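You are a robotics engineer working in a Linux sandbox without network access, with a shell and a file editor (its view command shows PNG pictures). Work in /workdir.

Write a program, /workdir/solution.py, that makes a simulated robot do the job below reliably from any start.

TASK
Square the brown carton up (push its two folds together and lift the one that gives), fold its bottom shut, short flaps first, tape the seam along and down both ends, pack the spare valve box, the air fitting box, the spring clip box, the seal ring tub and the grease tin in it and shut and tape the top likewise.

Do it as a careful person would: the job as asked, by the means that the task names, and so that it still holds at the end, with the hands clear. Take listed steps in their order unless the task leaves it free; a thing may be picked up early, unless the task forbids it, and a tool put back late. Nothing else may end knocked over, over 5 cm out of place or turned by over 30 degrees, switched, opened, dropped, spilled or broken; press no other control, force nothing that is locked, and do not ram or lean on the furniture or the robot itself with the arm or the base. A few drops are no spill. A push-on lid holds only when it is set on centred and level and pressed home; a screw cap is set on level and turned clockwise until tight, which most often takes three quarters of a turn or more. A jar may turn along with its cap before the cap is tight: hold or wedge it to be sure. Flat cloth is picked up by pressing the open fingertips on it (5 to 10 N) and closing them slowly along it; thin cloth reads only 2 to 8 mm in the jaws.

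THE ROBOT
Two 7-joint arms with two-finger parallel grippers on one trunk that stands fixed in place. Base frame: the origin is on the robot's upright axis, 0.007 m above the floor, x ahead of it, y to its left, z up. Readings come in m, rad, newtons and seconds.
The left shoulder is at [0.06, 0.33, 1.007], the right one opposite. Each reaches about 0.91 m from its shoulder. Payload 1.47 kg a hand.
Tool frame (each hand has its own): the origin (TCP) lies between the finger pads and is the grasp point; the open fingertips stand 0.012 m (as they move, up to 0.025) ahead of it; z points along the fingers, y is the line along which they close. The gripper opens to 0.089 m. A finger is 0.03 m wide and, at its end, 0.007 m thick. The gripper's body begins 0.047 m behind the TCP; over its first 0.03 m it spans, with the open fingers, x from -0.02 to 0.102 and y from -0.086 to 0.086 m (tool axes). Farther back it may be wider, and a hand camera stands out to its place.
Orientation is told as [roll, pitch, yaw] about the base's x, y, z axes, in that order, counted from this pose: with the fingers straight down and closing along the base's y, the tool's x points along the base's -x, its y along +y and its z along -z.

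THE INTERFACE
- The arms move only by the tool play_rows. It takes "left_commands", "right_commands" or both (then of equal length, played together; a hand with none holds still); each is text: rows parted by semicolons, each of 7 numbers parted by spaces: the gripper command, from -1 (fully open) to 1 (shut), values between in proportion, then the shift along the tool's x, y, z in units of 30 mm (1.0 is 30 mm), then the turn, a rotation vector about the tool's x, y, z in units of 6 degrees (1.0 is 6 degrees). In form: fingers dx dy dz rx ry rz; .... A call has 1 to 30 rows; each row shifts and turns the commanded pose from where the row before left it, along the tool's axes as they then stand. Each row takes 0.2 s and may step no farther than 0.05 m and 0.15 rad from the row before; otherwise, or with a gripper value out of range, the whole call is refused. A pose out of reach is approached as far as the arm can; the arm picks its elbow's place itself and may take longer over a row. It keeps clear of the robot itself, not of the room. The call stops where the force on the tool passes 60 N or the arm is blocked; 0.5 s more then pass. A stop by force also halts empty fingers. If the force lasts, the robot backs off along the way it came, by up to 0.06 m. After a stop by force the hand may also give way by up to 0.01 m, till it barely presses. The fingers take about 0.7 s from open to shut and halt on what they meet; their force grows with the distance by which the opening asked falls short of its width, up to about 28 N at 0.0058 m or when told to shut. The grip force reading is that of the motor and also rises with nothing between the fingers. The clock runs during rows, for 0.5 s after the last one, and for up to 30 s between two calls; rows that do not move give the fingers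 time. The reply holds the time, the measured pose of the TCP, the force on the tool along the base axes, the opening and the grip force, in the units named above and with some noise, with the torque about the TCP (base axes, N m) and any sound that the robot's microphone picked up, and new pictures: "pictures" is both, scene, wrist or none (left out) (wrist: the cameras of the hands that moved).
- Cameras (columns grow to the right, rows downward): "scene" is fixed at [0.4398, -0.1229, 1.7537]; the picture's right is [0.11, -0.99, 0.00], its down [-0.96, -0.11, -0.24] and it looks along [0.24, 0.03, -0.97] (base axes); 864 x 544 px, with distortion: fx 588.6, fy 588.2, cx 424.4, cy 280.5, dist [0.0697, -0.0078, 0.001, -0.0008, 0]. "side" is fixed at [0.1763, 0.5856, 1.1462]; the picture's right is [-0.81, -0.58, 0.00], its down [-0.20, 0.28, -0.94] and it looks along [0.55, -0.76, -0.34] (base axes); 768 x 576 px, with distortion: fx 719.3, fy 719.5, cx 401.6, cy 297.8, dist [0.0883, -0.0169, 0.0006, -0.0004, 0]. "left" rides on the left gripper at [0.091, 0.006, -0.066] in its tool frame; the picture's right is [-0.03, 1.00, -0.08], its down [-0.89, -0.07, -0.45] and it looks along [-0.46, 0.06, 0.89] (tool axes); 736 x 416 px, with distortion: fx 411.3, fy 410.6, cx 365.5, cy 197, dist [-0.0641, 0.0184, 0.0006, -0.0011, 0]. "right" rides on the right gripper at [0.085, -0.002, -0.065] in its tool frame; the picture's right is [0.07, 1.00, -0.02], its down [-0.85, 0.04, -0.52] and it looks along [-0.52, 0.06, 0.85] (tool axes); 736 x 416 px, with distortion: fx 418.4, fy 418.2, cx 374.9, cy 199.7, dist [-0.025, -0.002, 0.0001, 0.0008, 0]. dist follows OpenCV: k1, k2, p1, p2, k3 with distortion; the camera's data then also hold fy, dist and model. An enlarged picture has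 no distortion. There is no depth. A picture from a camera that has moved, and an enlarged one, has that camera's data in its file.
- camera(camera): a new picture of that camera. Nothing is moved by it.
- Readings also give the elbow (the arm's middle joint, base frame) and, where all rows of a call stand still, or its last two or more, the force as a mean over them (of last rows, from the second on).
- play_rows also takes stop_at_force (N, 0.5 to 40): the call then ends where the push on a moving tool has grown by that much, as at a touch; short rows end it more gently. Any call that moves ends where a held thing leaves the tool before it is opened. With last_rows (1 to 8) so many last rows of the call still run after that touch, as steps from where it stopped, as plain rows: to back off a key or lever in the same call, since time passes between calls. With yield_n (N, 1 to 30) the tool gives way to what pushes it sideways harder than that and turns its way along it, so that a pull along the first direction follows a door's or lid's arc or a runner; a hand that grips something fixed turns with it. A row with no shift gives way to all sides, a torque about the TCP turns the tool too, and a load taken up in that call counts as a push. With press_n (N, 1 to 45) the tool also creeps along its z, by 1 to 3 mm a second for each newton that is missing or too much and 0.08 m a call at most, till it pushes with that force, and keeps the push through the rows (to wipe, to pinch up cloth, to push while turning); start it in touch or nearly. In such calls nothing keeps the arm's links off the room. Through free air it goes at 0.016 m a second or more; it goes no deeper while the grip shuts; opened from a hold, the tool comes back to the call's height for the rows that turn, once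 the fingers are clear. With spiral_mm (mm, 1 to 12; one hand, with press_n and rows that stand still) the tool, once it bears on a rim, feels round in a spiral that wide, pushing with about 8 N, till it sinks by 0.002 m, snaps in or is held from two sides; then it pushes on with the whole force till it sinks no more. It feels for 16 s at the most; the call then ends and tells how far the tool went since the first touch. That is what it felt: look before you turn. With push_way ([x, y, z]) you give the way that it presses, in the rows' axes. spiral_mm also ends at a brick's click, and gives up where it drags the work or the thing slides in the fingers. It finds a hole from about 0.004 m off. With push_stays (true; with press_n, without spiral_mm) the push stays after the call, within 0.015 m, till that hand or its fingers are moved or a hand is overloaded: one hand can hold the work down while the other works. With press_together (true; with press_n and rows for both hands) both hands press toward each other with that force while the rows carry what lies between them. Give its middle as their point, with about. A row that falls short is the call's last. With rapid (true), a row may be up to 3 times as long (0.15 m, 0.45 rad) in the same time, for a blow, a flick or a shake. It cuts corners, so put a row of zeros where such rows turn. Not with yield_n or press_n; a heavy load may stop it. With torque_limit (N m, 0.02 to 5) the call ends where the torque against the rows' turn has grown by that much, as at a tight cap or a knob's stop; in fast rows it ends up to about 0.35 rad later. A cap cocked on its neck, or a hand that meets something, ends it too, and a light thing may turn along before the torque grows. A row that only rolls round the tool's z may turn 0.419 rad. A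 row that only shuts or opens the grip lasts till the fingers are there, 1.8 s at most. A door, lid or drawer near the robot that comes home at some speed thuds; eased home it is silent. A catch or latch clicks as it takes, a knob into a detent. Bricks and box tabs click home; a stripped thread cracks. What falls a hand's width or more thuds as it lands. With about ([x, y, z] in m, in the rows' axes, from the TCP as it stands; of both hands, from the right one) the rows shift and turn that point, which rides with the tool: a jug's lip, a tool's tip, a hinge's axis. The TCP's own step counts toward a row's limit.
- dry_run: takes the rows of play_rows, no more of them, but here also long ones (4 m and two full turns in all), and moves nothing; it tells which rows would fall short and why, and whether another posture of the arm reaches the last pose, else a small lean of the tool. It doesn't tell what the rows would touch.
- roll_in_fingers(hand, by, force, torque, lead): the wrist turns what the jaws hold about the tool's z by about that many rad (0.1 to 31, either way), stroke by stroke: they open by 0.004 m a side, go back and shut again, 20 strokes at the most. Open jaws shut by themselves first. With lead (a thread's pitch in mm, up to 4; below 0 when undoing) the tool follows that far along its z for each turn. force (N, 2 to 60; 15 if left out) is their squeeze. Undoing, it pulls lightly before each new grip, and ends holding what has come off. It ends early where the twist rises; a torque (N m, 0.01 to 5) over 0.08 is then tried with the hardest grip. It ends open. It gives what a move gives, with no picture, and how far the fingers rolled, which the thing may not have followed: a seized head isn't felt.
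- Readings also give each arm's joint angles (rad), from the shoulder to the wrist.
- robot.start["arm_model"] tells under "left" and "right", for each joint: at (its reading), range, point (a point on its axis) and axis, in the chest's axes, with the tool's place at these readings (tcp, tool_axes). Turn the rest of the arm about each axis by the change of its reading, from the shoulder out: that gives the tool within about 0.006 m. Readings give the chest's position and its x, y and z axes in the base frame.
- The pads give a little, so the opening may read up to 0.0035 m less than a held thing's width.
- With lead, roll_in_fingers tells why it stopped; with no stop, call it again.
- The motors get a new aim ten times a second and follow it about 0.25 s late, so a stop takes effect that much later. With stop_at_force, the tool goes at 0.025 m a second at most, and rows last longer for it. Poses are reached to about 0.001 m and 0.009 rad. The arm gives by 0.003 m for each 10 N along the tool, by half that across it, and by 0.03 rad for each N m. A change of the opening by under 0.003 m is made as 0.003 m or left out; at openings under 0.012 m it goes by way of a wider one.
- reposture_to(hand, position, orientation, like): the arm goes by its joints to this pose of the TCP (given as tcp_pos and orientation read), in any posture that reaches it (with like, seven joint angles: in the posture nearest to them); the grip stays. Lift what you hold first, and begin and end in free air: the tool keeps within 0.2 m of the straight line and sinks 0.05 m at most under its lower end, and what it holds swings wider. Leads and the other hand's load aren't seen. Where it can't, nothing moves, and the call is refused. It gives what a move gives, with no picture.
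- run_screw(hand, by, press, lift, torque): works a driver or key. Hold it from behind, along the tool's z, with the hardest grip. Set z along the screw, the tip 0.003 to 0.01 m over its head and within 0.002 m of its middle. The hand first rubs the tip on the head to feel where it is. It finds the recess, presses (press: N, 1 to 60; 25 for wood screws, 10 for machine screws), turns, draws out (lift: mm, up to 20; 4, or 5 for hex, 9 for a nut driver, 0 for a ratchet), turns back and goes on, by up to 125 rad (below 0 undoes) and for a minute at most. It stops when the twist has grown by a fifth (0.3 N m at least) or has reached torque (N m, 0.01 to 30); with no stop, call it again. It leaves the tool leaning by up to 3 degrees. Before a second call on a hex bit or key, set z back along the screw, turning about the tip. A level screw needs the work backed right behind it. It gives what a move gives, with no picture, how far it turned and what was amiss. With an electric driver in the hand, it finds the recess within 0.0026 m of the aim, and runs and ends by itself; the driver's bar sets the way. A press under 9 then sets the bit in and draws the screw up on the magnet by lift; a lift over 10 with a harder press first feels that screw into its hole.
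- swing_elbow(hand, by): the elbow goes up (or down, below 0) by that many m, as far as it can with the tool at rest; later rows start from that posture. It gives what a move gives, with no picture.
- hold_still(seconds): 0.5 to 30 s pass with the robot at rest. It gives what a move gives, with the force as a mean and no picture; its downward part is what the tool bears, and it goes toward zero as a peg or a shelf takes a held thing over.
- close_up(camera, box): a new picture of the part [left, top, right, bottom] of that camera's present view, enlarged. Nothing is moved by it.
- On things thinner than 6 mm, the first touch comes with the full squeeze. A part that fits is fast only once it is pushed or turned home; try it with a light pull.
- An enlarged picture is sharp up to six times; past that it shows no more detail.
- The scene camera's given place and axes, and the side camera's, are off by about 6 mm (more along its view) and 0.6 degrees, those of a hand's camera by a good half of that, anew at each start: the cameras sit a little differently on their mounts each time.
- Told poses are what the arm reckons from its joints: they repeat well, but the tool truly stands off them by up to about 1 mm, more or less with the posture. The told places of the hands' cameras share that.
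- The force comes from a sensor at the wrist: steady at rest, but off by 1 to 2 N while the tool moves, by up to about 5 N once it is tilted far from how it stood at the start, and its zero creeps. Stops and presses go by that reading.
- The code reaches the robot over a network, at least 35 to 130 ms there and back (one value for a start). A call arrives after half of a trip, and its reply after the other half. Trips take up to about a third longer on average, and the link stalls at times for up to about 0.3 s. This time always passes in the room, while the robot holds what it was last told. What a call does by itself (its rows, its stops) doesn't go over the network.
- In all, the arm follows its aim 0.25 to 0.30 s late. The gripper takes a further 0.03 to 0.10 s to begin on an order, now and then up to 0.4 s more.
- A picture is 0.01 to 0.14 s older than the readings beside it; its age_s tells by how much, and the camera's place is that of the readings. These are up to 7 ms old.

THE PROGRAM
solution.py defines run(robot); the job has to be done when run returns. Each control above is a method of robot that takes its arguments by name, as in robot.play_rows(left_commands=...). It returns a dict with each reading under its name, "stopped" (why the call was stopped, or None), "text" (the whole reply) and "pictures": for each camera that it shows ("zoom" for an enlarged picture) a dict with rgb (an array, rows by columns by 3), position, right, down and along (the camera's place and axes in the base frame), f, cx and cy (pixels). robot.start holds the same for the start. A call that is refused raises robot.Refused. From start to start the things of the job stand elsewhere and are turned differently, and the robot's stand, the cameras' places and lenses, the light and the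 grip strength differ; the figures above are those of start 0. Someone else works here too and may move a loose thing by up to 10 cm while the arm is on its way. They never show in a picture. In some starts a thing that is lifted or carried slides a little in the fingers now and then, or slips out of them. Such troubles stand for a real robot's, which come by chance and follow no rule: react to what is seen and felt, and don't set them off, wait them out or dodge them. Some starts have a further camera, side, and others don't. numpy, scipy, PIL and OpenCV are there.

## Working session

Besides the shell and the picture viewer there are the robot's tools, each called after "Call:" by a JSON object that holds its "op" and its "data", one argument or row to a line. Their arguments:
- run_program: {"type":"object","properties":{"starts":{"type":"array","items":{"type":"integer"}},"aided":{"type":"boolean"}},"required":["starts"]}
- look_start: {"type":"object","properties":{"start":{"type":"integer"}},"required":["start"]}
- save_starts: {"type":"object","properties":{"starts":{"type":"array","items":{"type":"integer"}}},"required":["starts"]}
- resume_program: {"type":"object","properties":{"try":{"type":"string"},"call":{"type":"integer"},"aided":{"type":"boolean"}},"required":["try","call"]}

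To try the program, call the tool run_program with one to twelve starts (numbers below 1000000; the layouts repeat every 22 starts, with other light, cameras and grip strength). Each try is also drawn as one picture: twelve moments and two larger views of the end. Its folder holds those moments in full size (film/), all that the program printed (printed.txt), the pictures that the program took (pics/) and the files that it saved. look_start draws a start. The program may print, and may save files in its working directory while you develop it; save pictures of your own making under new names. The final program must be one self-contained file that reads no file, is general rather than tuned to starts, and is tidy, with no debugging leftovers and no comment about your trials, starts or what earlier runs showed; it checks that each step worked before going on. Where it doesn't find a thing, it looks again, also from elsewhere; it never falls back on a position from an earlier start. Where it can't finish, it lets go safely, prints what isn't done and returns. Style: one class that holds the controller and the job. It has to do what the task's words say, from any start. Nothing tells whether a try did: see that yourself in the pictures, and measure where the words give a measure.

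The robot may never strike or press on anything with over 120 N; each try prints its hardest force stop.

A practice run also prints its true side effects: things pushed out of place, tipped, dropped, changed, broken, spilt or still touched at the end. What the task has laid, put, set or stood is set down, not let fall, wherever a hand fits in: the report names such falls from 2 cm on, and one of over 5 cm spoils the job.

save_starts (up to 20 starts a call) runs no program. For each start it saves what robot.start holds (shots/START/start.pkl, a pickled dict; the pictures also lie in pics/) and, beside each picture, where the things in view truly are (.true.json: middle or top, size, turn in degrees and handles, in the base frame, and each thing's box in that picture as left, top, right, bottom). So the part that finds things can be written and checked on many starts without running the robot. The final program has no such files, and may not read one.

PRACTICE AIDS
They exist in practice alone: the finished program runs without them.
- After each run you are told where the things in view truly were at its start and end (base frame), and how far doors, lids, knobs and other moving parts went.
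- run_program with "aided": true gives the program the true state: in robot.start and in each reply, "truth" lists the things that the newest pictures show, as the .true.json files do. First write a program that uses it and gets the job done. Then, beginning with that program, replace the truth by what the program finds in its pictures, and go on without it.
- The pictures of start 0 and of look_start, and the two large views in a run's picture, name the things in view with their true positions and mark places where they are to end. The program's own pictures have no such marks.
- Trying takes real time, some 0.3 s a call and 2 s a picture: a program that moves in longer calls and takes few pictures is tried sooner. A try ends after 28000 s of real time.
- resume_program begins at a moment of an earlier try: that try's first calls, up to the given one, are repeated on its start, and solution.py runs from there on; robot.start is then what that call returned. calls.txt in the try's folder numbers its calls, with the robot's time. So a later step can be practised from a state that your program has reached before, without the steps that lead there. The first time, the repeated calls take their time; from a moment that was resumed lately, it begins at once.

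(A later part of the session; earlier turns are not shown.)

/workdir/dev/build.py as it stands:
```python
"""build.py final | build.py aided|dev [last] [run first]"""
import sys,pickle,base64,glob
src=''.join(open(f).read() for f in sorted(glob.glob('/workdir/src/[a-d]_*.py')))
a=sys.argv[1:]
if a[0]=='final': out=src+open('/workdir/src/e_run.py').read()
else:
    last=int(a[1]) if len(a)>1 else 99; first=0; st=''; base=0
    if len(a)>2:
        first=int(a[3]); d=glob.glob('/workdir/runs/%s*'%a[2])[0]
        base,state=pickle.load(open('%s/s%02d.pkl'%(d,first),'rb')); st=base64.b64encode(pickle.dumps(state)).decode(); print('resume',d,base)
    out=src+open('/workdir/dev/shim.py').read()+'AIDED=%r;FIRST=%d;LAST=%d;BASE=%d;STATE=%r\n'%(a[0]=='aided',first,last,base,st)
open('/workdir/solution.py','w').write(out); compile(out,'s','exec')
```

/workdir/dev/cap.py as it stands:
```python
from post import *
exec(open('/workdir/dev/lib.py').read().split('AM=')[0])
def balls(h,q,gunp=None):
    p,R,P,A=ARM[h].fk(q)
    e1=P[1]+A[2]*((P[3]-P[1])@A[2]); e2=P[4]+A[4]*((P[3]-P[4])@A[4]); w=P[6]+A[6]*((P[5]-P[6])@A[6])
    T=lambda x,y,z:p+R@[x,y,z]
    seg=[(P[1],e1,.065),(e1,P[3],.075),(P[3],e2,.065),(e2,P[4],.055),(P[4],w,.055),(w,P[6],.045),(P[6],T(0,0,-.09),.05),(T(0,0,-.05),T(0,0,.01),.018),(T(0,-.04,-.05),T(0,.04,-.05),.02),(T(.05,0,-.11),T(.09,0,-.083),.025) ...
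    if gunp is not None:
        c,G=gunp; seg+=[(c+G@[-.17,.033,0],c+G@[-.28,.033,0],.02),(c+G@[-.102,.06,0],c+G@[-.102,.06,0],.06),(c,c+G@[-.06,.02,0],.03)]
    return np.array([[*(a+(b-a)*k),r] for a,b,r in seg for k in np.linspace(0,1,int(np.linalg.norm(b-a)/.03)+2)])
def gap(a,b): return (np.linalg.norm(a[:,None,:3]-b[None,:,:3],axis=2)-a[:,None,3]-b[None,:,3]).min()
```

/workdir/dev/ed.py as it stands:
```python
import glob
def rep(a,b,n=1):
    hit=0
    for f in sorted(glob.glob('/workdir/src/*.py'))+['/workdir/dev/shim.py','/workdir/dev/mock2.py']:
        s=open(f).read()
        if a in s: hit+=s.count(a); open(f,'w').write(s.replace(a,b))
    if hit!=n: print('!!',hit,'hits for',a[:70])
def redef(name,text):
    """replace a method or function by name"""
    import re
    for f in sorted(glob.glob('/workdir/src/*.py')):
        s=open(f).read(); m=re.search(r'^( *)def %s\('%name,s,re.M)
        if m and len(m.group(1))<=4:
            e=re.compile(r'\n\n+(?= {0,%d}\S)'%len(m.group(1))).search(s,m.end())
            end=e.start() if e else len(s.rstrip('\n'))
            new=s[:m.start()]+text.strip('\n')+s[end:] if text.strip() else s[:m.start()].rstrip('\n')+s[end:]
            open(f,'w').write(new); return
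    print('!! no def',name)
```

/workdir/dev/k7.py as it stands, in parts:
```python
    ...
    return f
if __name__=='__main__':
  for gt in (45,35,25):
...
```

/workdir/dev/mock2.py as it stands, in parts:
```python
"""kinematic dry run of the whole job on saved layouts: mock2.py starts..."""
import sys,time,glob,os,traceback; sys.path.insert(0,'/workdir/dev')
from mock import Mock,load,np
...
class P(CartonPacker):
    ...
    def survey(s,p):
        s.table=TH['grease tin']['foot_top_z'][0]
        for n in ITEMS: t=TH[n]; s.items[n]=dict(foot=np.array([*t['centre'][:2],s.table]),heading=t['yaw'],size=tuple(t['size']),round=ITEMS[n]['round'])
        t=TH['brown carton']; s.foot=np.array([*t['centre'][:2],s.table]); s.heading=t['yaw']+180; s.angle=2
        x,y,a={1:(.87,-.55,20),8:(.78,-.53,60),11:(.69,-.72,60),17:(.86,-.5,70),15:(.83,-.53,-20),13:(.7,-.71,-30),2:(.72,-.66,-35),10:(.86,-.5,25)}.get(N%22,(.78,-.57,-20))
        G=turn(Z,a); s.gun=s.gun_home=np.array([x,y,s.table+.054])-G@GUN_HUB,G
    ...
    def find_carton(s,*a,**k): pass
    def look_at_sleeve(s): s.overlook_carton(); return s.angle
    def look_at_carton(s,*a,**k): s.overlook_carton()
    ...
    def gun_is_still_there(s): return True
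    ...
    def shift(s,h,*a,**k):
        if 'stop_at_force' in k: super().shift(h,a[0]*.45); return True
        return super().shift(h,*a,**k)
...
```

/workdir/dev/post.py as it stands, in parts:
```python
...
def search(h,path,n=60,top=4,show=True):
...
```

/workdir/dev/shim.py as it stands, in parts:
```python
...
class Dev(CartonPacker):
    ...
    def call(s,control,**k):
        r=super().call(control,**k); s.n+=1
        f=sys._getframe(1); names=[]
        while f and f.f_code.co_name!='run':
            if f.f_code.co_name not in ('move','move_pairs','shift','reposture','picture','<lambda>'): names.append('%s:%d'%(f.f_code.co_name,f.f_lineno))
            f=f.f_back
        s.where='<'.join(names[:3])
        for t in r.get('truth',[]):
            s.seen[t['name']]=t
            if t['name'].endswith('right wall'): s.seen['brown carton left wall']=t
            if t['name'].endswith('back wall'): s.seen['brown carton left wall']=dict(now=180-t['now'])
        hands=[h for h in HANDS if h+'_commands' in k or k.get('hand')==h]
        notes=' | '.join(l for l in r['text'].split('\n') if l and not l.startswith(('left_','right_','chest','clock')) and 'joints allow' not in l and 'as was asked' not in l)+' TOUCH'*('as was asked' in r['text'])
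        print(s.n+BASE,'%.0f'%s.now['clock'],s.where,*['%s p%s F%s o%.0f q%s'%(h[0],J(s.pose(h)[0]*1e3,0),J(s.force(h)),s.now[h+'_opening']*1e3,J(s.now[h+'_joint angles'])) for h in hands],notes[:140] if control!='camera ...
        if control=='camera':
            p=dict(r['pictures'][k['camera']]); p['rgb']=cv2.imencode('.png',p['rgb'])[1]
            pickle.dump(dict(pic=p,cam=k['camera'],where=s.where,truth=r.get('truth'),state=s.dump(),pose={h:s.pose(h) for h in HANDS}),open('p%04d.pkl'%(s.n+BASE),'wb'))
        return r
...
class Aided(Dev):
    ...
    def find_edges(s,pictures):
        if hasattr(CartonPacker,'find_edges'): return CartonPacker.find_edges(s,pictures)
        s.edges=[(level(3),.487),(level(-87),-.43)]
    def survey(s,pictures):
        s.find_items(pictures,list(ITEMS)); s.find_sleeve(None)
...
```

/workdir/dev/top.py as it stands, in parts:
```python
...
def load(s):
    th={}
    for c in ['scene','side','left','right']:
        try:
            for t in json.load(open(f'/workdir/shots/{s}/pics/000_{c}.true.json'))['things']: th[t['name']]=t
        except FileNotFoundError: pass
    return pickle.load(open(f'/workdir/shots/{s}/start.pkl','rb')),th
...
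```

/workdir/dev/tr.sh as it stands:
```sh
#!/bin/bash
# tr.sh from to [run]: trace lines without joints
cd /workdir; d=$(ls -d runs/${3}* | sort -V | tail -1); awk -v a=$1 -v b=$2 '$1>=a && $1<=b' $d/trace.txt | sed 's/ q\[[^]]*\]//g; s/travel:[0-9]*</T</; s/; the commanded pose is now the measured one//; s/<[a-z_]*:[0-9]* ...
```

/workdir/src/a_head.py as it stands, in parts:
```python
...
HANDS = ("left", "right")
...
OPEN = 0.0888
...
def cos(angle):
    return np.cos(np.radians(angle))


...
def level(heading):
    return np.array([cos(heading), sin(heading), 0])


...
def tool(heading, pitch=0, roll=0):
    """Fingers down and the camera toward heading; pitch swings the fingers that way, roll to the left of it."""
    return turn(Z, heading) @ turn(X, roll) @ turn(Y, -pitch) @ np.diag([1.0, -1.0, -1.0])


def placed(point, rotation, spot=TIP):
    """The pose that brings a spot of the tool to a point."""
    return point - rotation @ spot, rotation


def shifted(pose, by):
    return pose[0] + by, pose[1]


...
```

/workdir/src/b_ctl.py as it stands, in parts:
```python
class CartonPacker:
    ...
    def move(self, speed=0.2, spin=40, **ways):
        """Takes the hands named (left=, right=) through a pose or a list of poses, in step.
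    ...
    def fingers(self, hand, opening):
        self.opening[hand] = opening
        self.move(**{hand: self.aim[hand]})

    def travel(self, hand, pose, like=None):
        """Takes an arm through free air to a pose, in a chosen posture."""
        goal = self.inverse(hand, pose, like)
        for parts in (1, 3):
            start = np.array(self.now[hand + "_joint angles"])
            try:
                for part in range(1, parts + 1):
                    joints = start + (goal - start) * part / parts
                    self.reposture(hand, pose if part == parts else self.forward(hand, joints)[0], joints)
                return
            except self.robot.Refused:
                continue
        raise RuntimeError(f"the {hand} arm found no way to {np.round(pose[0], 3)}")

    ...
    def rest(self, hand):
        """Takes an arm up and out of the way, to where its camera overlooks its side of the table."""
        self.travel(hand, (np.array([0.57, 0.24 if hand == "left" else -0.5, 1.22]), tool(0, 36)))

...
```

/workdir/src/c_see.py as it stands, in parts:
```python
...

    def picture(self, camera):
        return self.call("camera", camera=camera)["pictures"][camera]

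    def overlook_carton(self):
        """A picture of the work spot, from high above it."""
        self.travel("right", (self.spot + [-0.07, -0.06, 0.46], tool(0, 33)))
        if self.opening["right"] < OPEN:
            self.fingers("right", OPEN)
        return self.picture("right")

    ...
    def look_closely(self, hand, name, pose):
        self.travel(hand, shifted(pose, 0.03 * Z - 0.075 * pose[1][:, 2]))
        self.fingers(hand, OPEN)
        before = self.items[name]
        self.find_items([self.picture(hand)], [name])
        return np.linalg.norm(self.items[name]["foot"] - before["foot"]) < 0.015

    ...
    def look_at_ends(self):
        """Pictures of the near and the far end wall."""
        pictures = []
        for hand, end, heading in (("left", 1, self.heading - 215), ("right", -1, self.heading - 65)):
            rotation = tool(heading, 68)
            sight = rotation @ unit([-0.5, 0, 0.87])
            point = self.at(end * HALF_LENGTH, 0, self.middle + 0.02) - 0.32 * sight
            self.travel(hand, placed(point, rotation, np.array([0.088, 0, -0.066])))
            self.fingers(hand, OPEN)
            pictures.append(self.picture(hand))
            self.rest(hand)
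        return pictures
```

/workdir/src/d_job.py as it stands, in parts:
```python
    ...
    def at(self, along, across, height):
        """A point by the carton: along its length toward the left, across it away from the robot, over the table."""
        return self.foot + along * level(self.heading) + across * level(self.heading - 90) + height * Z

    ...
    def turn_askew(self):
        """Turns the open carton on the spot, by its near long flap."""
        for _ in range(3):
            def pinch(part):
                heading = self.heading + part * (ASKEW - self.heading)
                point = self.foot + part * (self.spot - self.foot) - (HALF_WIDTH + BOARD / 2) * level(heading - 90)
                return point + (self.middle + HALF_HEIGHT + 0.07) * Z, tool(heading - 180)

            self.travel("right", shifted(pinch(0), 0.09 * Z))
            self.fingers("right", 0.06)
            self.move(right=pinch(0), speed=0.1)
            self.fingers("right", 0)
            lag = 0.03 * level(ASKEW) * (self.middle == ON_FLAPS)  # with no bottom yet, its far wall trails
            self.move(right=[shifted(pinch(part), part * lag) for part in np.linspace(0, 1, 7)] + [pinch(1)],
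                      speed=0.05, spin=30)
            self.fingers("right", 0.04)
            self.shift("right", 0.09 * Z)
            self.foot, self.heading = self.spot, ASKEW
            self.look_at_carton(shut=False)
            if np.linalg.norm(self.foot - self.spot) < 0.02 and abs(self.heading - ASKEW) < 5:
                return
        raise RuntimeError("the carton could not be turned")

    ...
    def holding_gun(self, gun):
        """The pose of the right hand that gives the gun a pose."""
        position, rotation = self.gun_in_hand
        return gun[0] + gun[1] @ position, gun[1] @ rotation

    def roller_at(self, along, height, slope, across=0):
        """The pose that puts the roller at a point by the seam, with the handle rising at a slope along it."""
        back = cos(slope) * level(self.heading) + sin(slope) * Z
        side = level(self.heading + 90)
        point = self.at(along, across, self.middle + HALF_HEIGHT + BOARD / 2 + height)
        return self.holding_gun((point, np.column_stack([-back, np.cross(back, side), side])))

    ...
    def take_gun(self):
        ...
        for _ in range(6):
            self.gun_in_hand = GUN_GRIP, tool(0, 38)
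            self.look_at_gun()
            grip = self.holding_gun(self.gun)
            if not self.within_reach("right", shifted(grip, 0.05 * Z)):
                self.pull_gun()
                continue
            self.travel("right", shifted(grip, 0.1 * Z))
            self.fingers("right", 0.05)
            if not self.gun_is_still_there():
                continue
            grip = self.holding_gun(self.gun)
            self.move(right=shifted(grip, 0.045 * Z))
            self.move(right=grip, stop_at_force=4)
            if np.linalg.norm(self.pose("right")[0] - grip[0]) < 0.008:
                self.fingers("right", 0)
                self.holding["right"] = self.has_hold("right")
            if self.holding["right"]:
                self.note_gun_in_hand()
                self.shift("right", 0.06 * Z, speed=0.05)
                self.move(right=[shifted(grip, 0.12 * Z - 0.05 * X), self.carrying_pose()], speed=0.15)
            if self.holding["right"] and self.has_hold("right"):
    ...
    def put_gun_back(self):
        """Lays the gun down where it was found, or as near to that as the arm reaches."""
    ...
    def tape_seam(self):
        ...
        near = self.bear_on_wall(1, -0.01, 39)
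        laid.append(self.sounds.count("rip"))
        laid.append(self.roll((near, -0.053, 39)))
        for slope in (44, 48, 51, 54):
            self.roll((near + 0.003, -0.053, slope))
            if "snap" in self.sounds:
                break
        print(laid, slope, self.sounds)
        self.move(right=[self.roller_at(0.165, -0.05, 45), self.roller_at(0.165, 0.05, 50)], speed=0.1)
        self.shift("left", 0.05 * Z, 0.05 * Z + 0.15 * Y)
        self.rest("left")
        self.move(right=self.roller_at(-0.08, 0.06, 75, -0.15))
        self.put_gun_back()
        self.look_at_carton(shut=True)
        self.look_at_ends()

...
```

View /workdir/v/a.png

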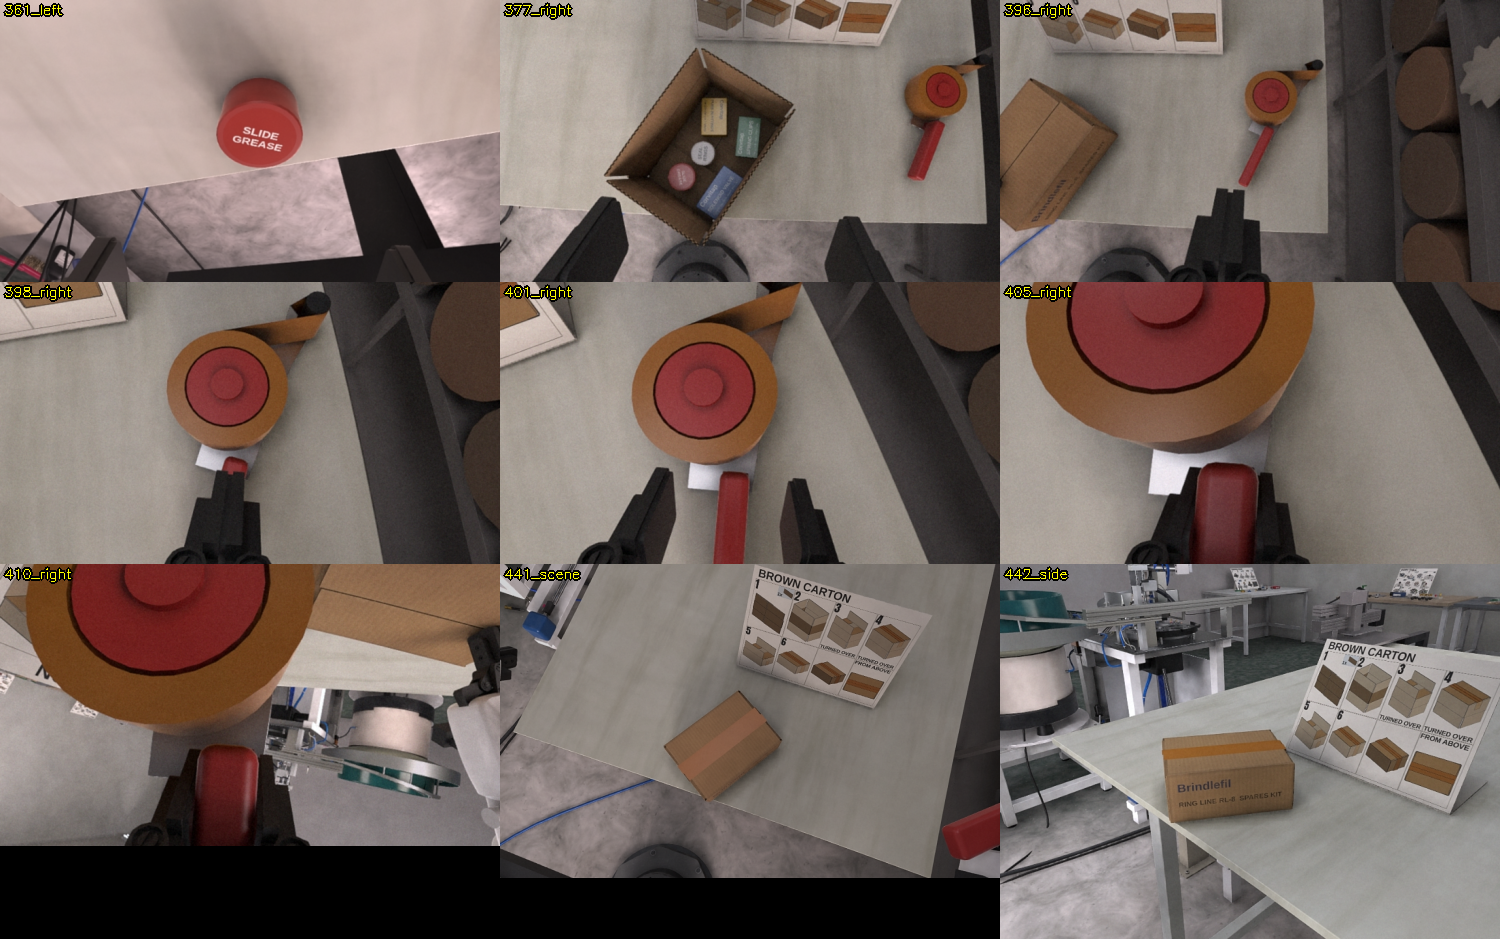

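```bash
cd /workdir; dev/tr.sh 230 324 | grep -i "touch\|stopped\|heard\|sweep" | cut -c1-150; awk '$1>=355' runs/042*/trace.txt | grep -o "^[0-9]* \| r p.*q\[[^]]*\]" | sed 's/F\[[^]]*\] o22//' | tr -d '\n' | grep -o "\(35[6-9]\|36[7-9]\|37[29]\|38[0-9]\) *r p[^q]*q[^]]*]" | tr '\n' ' '; grep look_at_ends runs/042*/trace.txt | cut -c1-40 | tr '\n' ' '; cat > dev/pp.py <<'E'
"""pp.py run cols width call... : montage of the pictures of these calls"""
import sys,pickle,glob,cv2,numpy as np
def getp(f):
    d=pickle.load(open(f,'rb')); d['pic']['rgb']=cv2.imdecode(d['pic']['rgb'],1); d['file']=f; return d
def montage(ims,cols,w,out='/workdir/v/a.png'):
    ims=[cv2.resize(i,(w,int(i.shape[0]*w/i.shape[1])),interpolation=cv2.INTER_AREA) for i in ims]; h=max(i.shape[0] for i in ims)
    M=np.zeros((h*((len(ims)+cols-1)//cols),w*cols,3),np.uint8)
    for k,i in enumerate(ims): M[k//cols*h:k//cols*h+i.shape[0],k%cols*w:k%cols*w+w]=i if i.ndim==3 else i[...,None]
    cv2.imwrite(out,M[:,:,::-1])
if __name__=='__main__':
    fs=[f for d in sorted(glob.glob('/workdir/runs/%s*'%sys.argv[1])) for f in sorted(glob.glob(d+'/p[0-9]*.pkl'))]; ims=[]
    for f in fs:
        if any((a.isdigit() and int(a)==int(f[-8:-4])) or (not a.isdigit() and a in pickle.load(open(f,'rb'))['where']) for a in sys.argv[4:]):
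            im=getp(f)['pic']['rgb']; cv2.putText(im,f.split('/')[-2][9:]+':'+f[-8:-4],(5,25),0,.8,(0,0,255),2); ims.append(im)
    montage(ims,int(sys.argv[2]),int(sys.argv[3]))
E
python3 dev/pp.py 042 2 736 look_at_ends
```

```text
245 491 set_down:612 l p[586 -64 805] F[-0.4 -0.3 -2.4] o46  TOUCH
249 496 sweep:1044 l p[600 -31 838] F[-0.2 0.3 -0.4] o0 
250 500 sweep:1045 l p[569 -83 810] F[0.5 2.9 0.1] o0 
251 501 sweep:1046 l p[582 -60 846] F[0.0 0.0 -0.3] o0 
266 534 set_down:612 l p[650 -102 792] F[-0.3 0.2 -1.7] o44  TOUCH
270 539 sweep:1044 l p[671 -72 827] F[-0.5 0.1 -0.3] o0 
271 544 sweep:1045 l p[644 -119 799] F[-0.1 0.0 0.0] o0  TOUCH
272 546 sweep:1046 l p[654 -102 836] F[-0.2 0.1 -0.1] o0 
287 577 set_down:612 l p[613 -74 801] F[-0.1 0.2 0.2] o48  TOUCH
304 611 set_down:612 l p[676 -90 798] F[-0.8 0.0 -1.6] o50  TOUCH
321 648 set_down:612 l p[569 -37 796] F[-0.6 0.1 0.1] o55  TOUCH
356  r p[693 -548 844]  q[-0.3 0.6 -0.1 2.0 -0.1 -0.0 0.1] 357  r p[520 -481 1054]  q[-0.3 -0.4 -0.0 2.5 -0.1 0.4 0.1] 358  r p[692 -289 1074]  q[-1.0 0.3 1.0 1.8 0.7 0.8 1.5] 367  r p[622 -86 1062]  q[-0.8 0.1 1.2 2.1 1.1 0.4 1.4] 369  r p[425 29 1023]  q[-0.5 -0.9 1.4 2.4 2.3 0.2 0.8] 379  r p[405 41 955]  q[-0.5 -0.9 1.5 2.4 2.8 0.2 0.4] 380  r p[415 34 966]  q[-0.5 -0.8 1.5 2.4 2.7 0.2 0.4] 381  r p[423 29 973]  q[-0.5 -0.7 1.4 2.4 2.6 0.2 0.4] 382  r p[396 45 1080]  q[-0.1 -0.4 1.1 2.2 2.4 -0.2 0.4] 385  r p[601 -247 1115]  q[2.1 -1.0 -1.3 1.5 2.5 -0.9 -0.6] 386  r p[597 -484 1330]  q[1.2 -0.7 -0.9 1.8 1.7 -0.5 -0.4] 183 358 travel:327<look_at_ends:409<tape 184 360 fingers:317<look_at_ends:410<tap 185 360 look_at_ends:411<tape_seam:984  186 364 travel:327<rest:346<look_at_ends 187 367 travel:327<look_at_ends:409<tape 188 368 fingers:317<look_at_ends:410<tap 189 368 look_at_ends:411<tape_seam:984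  190 370 travel:327<rest:346<look_at_ends 
```

View /workdir/v/a.png

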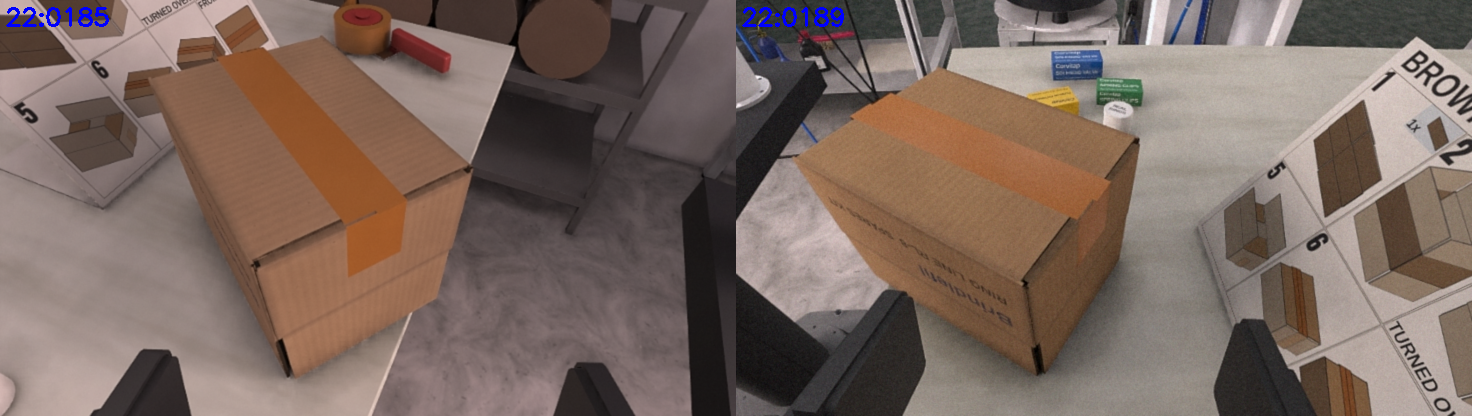

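```bash
cd /workdir && python3 - <<'E'
import sys; sys.path.insert(0,'dev')
from pp import *
a=getp('runs/042_start22/p0185.pkl')['pic']['rgb']; b=getp('runs/042_start22/p0189.pkl')['pic']['rgb']
montage([cv2.resize(x,None,fx=4,fy=4,interpolation=cv2.INTER_CUBIC) for x in (a[170:300,310:440],b[150:280,290:420],a[10:140,190:320])],3,480)
E
```

```text
(no output)
```

View /workdir/v/a.png

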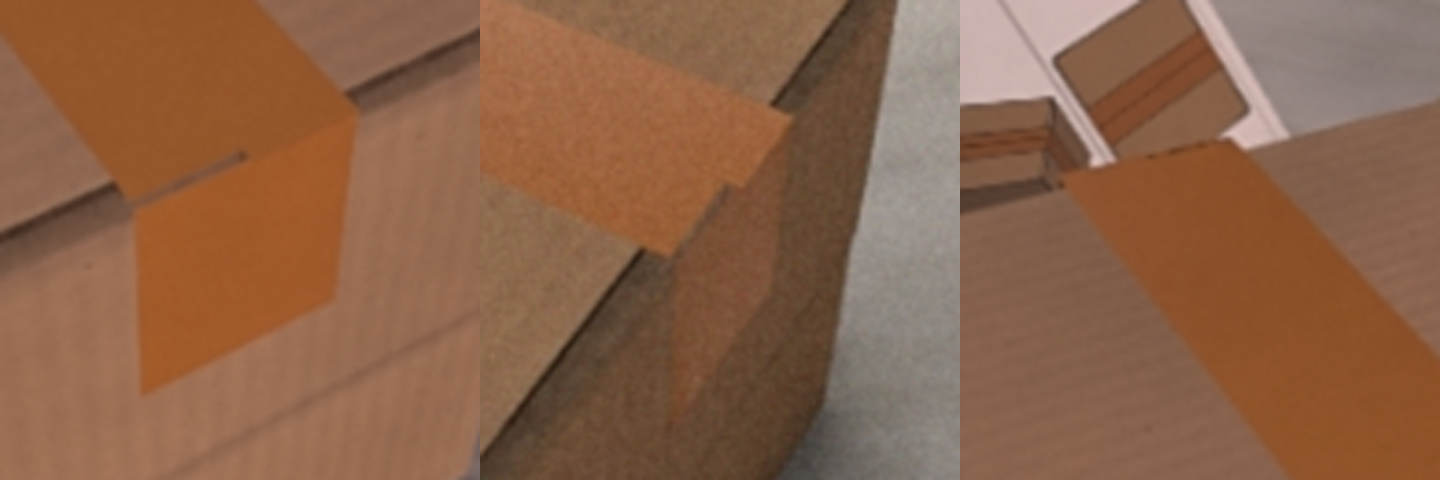

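```bash
cd /workdir; python3 - <<'E'
import sys,re; sys.path.insert(0,'/workdir/dev')
from ed import *
from top import load
redef('picture','''
    def picture(self, camera):
        if camera in HANDS and not self.holding[camera] and self.opening[camera] < OPEN:
            self.fingers(camera, OPEN)
        return self.call("camera", camera=camera)["pictures"][camera]
''')
redef('overlook_carton','''
    def overlook_carton(self):
        """A picture of the work spot, from high above it."""
        self.travel("right", (self.spot + [-0.05, -0.04, 0.52], tool(0, 33)))
        return self.picture("right")
''')
rep('''        self.fingers(hand, OPEN)
        before = self.items''','''        before = self.items''')
rep('''            self.fingers(hand, OPEN)
            pictures''','''            pictures''')
rep('self.heading - 65))','self.heading - 50))')
rep('''            self.fingers("right", 0.05)
            if not self.gun_is_still_there():
                continue
            grip = self.holding_gun(self.gun)
            self.move(right=shifted(grip, 0.045 * Z))''','''            if not self.gun_is_still_there():
                continue
            grip = self.holding_gun(self.gun)
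            self.opening["right"] = 0.05
            self.move(right=shifted(grip, 0.045 * Z), speed=0.1)''')
rep('''        self.move(right=[self.roller_at(0.165, -0.05, 45), self.roller_at(0.165, 0.05, 50)], speed=0.1)
        self.shift("left", 0.05 * Z, 0.05 * Z + 0.15 * Y)
        self.rest("left")
        self.move(right=self.roller_at(-0.08, 0.06, 75, -0.15))
        self.put_gun_back()
''','''        self.move(right=[self.roller_at(0.165, -0.05, 45), self.roller_at(0.165, 0.04, 50), self.roller_at(0.12, 0.1, 50, -0.03)],
                  left=[self.aim["left"], shifted(pin, 0.05 * Z), shifted(pin, 0.1 * Z + 0.15 * Y)], speed=0.13)
        self.put_gun_back()
        self.rest("left")
''')
rep("for parts in (1, 3):","for parts in (1, 3, 8):")
rep("        r=super().call(control,**k); s.n+=1\n","""        try: r=super().call(control,**k); s.n+=1
        except s.robot.Refused as e: s.n+=1; print(s.n+BASE,'REFUSED',str(e)[:250],k.get('like'),file=TRACE); raise
""")
rep("lag = 0.03 *","lag = 0.045 *")
E_=eval(re.search(r'^E=(.*)$',open('/workdir/dev/mock2.py').read(),re.M).group(1))
T={tuple(load(n)[1]['brown carton']['centre'][:2]):E_[n] for n in range(22)}
rep("        s.edges=[(level(3),.487),(level(-87),-.43)]\n","        x,a,y=min(%r.items(),key=lambda t:np.linalg.norm(np.subtract(t[0],s.T('brown carton')['centre'][:2])))[1]; s.edges=[(level(a),x*cos(a)),(level(a-90),level(a-90)@[.6,y,0])]\n"%T)
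E
python3 dev/mock2.py 11 0 1 5 8 14 19 2>&1 | grep -v "^\[9\|pull\|jump" | sed 's/<[^ ]*//g' | cut -c1-220
```

```text
0 FAIL tape the bottom the right arm does not reach [ 0.764 -0.302  1.054] ['tape_seam:981', 'look_at_ends:408', 'travel:321', 'inverse:225']
t 290 cpu 1 parks 3 [ 0.6304 -0.0757  0.753 ] 0.018 fold_shut:832 0.52 right rest:346
1 FAIL tape the bottom the right arm does not reach [ 0.792 -0.277  1.069] ['tape_seam:981', 'look_at_ends:408', 'travel:321', 'inverse:225']
t 273 cpu 1 parks 3 [ 0.6591 -0.05    0.768 ] 0.018 fold_shut:832 0.5 right roll:947
5 FAIL tape the bottom the right arm does not reach [ 0.809 -0.277  1.055] ['tape_seam:981', 'look_at_ends:408', 'travel:321', 'inverse:225']
t 273 cpu 1 parks 3 [ 0.6756 -0.05    0.754 ] 0.018 fold_shut:832 0.3 right roll:947
8 FAIL tape the bottom the right arm does not reach [ 0.745 -0.328  1.068] ['tape_seam:981', 'look_at_ends:408', 'travel:321', 'inverse:225']
t 304 cpu 1 parks 3 [ 0.6117 -0.1009  0.767 ] 0.018 fold_shut:832 0.51 left look_at_ends:408
14 FAIL tape the bottom the right arm does not reach [ 0.733 -0.342  1.059] ['tape_seam:981', 'look_at_ends:408', 'travel:321', 'inverse:225']
t 306 cpu 1 parks 4 [ 0.6    -0.1154  0.758 ] 0.018 fold_shut:832 0.31 right rest:346
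19 FAIL tape the bottom the right arm does not reach [ 0.795 -0.277  1.063] ['tape_seam:981', 'look_at_ends:408', 'travel:321', 'inverse:225']
t 272 cpu 1 parks 3 [ 0.6617 -0.05    0.762 ] 0.018 fold_shut:832 0.47 right roll:947
```

```bash
cd /workdir && python3 - <<'E'
import sys,re; sys.path.insert(0,'/workdir/dev')
from ed import *
redef('look_at_ends','''
    def look_at_ends(self):
        """Pictures of the near and the far end wall."""
        pictures = []
        for hand, along, across, heading in (("left", 0.28, 0.11, -65), ("right", -0.25, -0.15, 62)):
            lens = self.at(along, across, self.middle + 0.25)
            self.travel(hand, placed(lens, tool(heading, 68), np.array([0.088, 0, -0.066])))
            pictures.append(self.picture(hand))
            self.rest(hand)
        return pictures
''')
E
python3 dev/mock2.py 11 0 1 5 8 14 19 2>&1 | grep -v "^\[9\|pull\|jump" | sed 's/<[^ ]*//g' | cut -c1-220; python3 dev/build.py aided
cat > dev/sum.sh <<'E'
#!/bin/bash
# sum.sh run : one line per start
cd /workdir; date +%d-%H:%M; for d in $(ls -d runs/$1* | sort -V); do echo ${d#*start} $(grep STEP $d/log.txt | tail -1 | cut -d' ' -f2) $(grep "^FAIL\|^END\|^!" $d/log.txt | sed 's/{.*//; s/RuntimeError//; s/(the readings.*one//' | cut -c1-260); done
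E
chmod +x dev/sum.sh
```

```text
0 ok t 615 cpu 2 parks 3 [ 0.6304 -0.0757  0.753 ] -0.004 sweep:1040 0.48 left look_at_ends:406
1 ok t 610 cpu 2 parks 4 [ 0.6591 -0.05    0.768 ] -0.007 sweep:1040 0.13 right roll:945
    right hand out of reach row 18 err 0.018 q [-0.01  0.    0.55  2.23 -0.7  -0.    3.03]
5 FAIL tape the top a pose was out of reach ['tape_seam:962', 'roll:53', 'roll:945', 'move:286']
t 554 cpu 1 parks 3 [ 0.6756 -0.05    0.754 ] 0.002 sweep:1040 0.13 right roll:945
8 ok t 644 cpu 2 parks 3 [ 0.6117 -0.1009  0.767 ] 0.005 sweep:1040 0.44 left look_at_ends:406
14 ok t 630 cpu 2 parks 4 [ 0.6    -0.1154  0.758 ] -0.006 sweep:1040 0.31 right rest:346
19 ok t 597 cpu 1 parks 3 [ 0.6617 -0.05    0.762 ] -0.001 sweep:1040 0.02 right bear_on_wall:49
```

```bash
cd /workdir && ls && wc -l src/*.py dev/*.py
```

```text
dev
pics
runs
shots
solution.py
src
start0
v
   160 src/a_head.py
   202 src/b_ctl.py
    47 src/c_see.py
   652 src/d_job.py
   154 dev/base.py
    12 dev/build.py
    11 dev/cap.py
    36 dev/e1.py
    15 dev/e10.py
    23 dev/e2.py
    28 dev/e3.py
    21 dev/e4.py
    24 dev/e5.py
    10 dev/e6.py
    13 dev/e7.py
     6 dev/e8.py
     9 dev/e9.py
    18 dev/ed.py
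    11 dev/k1.py
    12 dev/k2.py
    11 dev/k3.py
    18 dev/k4.py
    14 dev/k5.py
    36 dev/k6.py
    14 dev/k7.py
    14 dev/k8.py
    77 dev/lib.py
    40 dev/mock.py
    60 dev/mock2.py
    15 dev/mont.py
    51 dev/pk.py
    31 dev/pk2.py
    32 dev/post.py
    15 dev/pp.py
    77 dev/shim.py
    23 dev/sq.py
    17 dev/summ.py
    27 dev/top.py
    21 dev/util.py
    15 dev/x1.py
  2072 total
```

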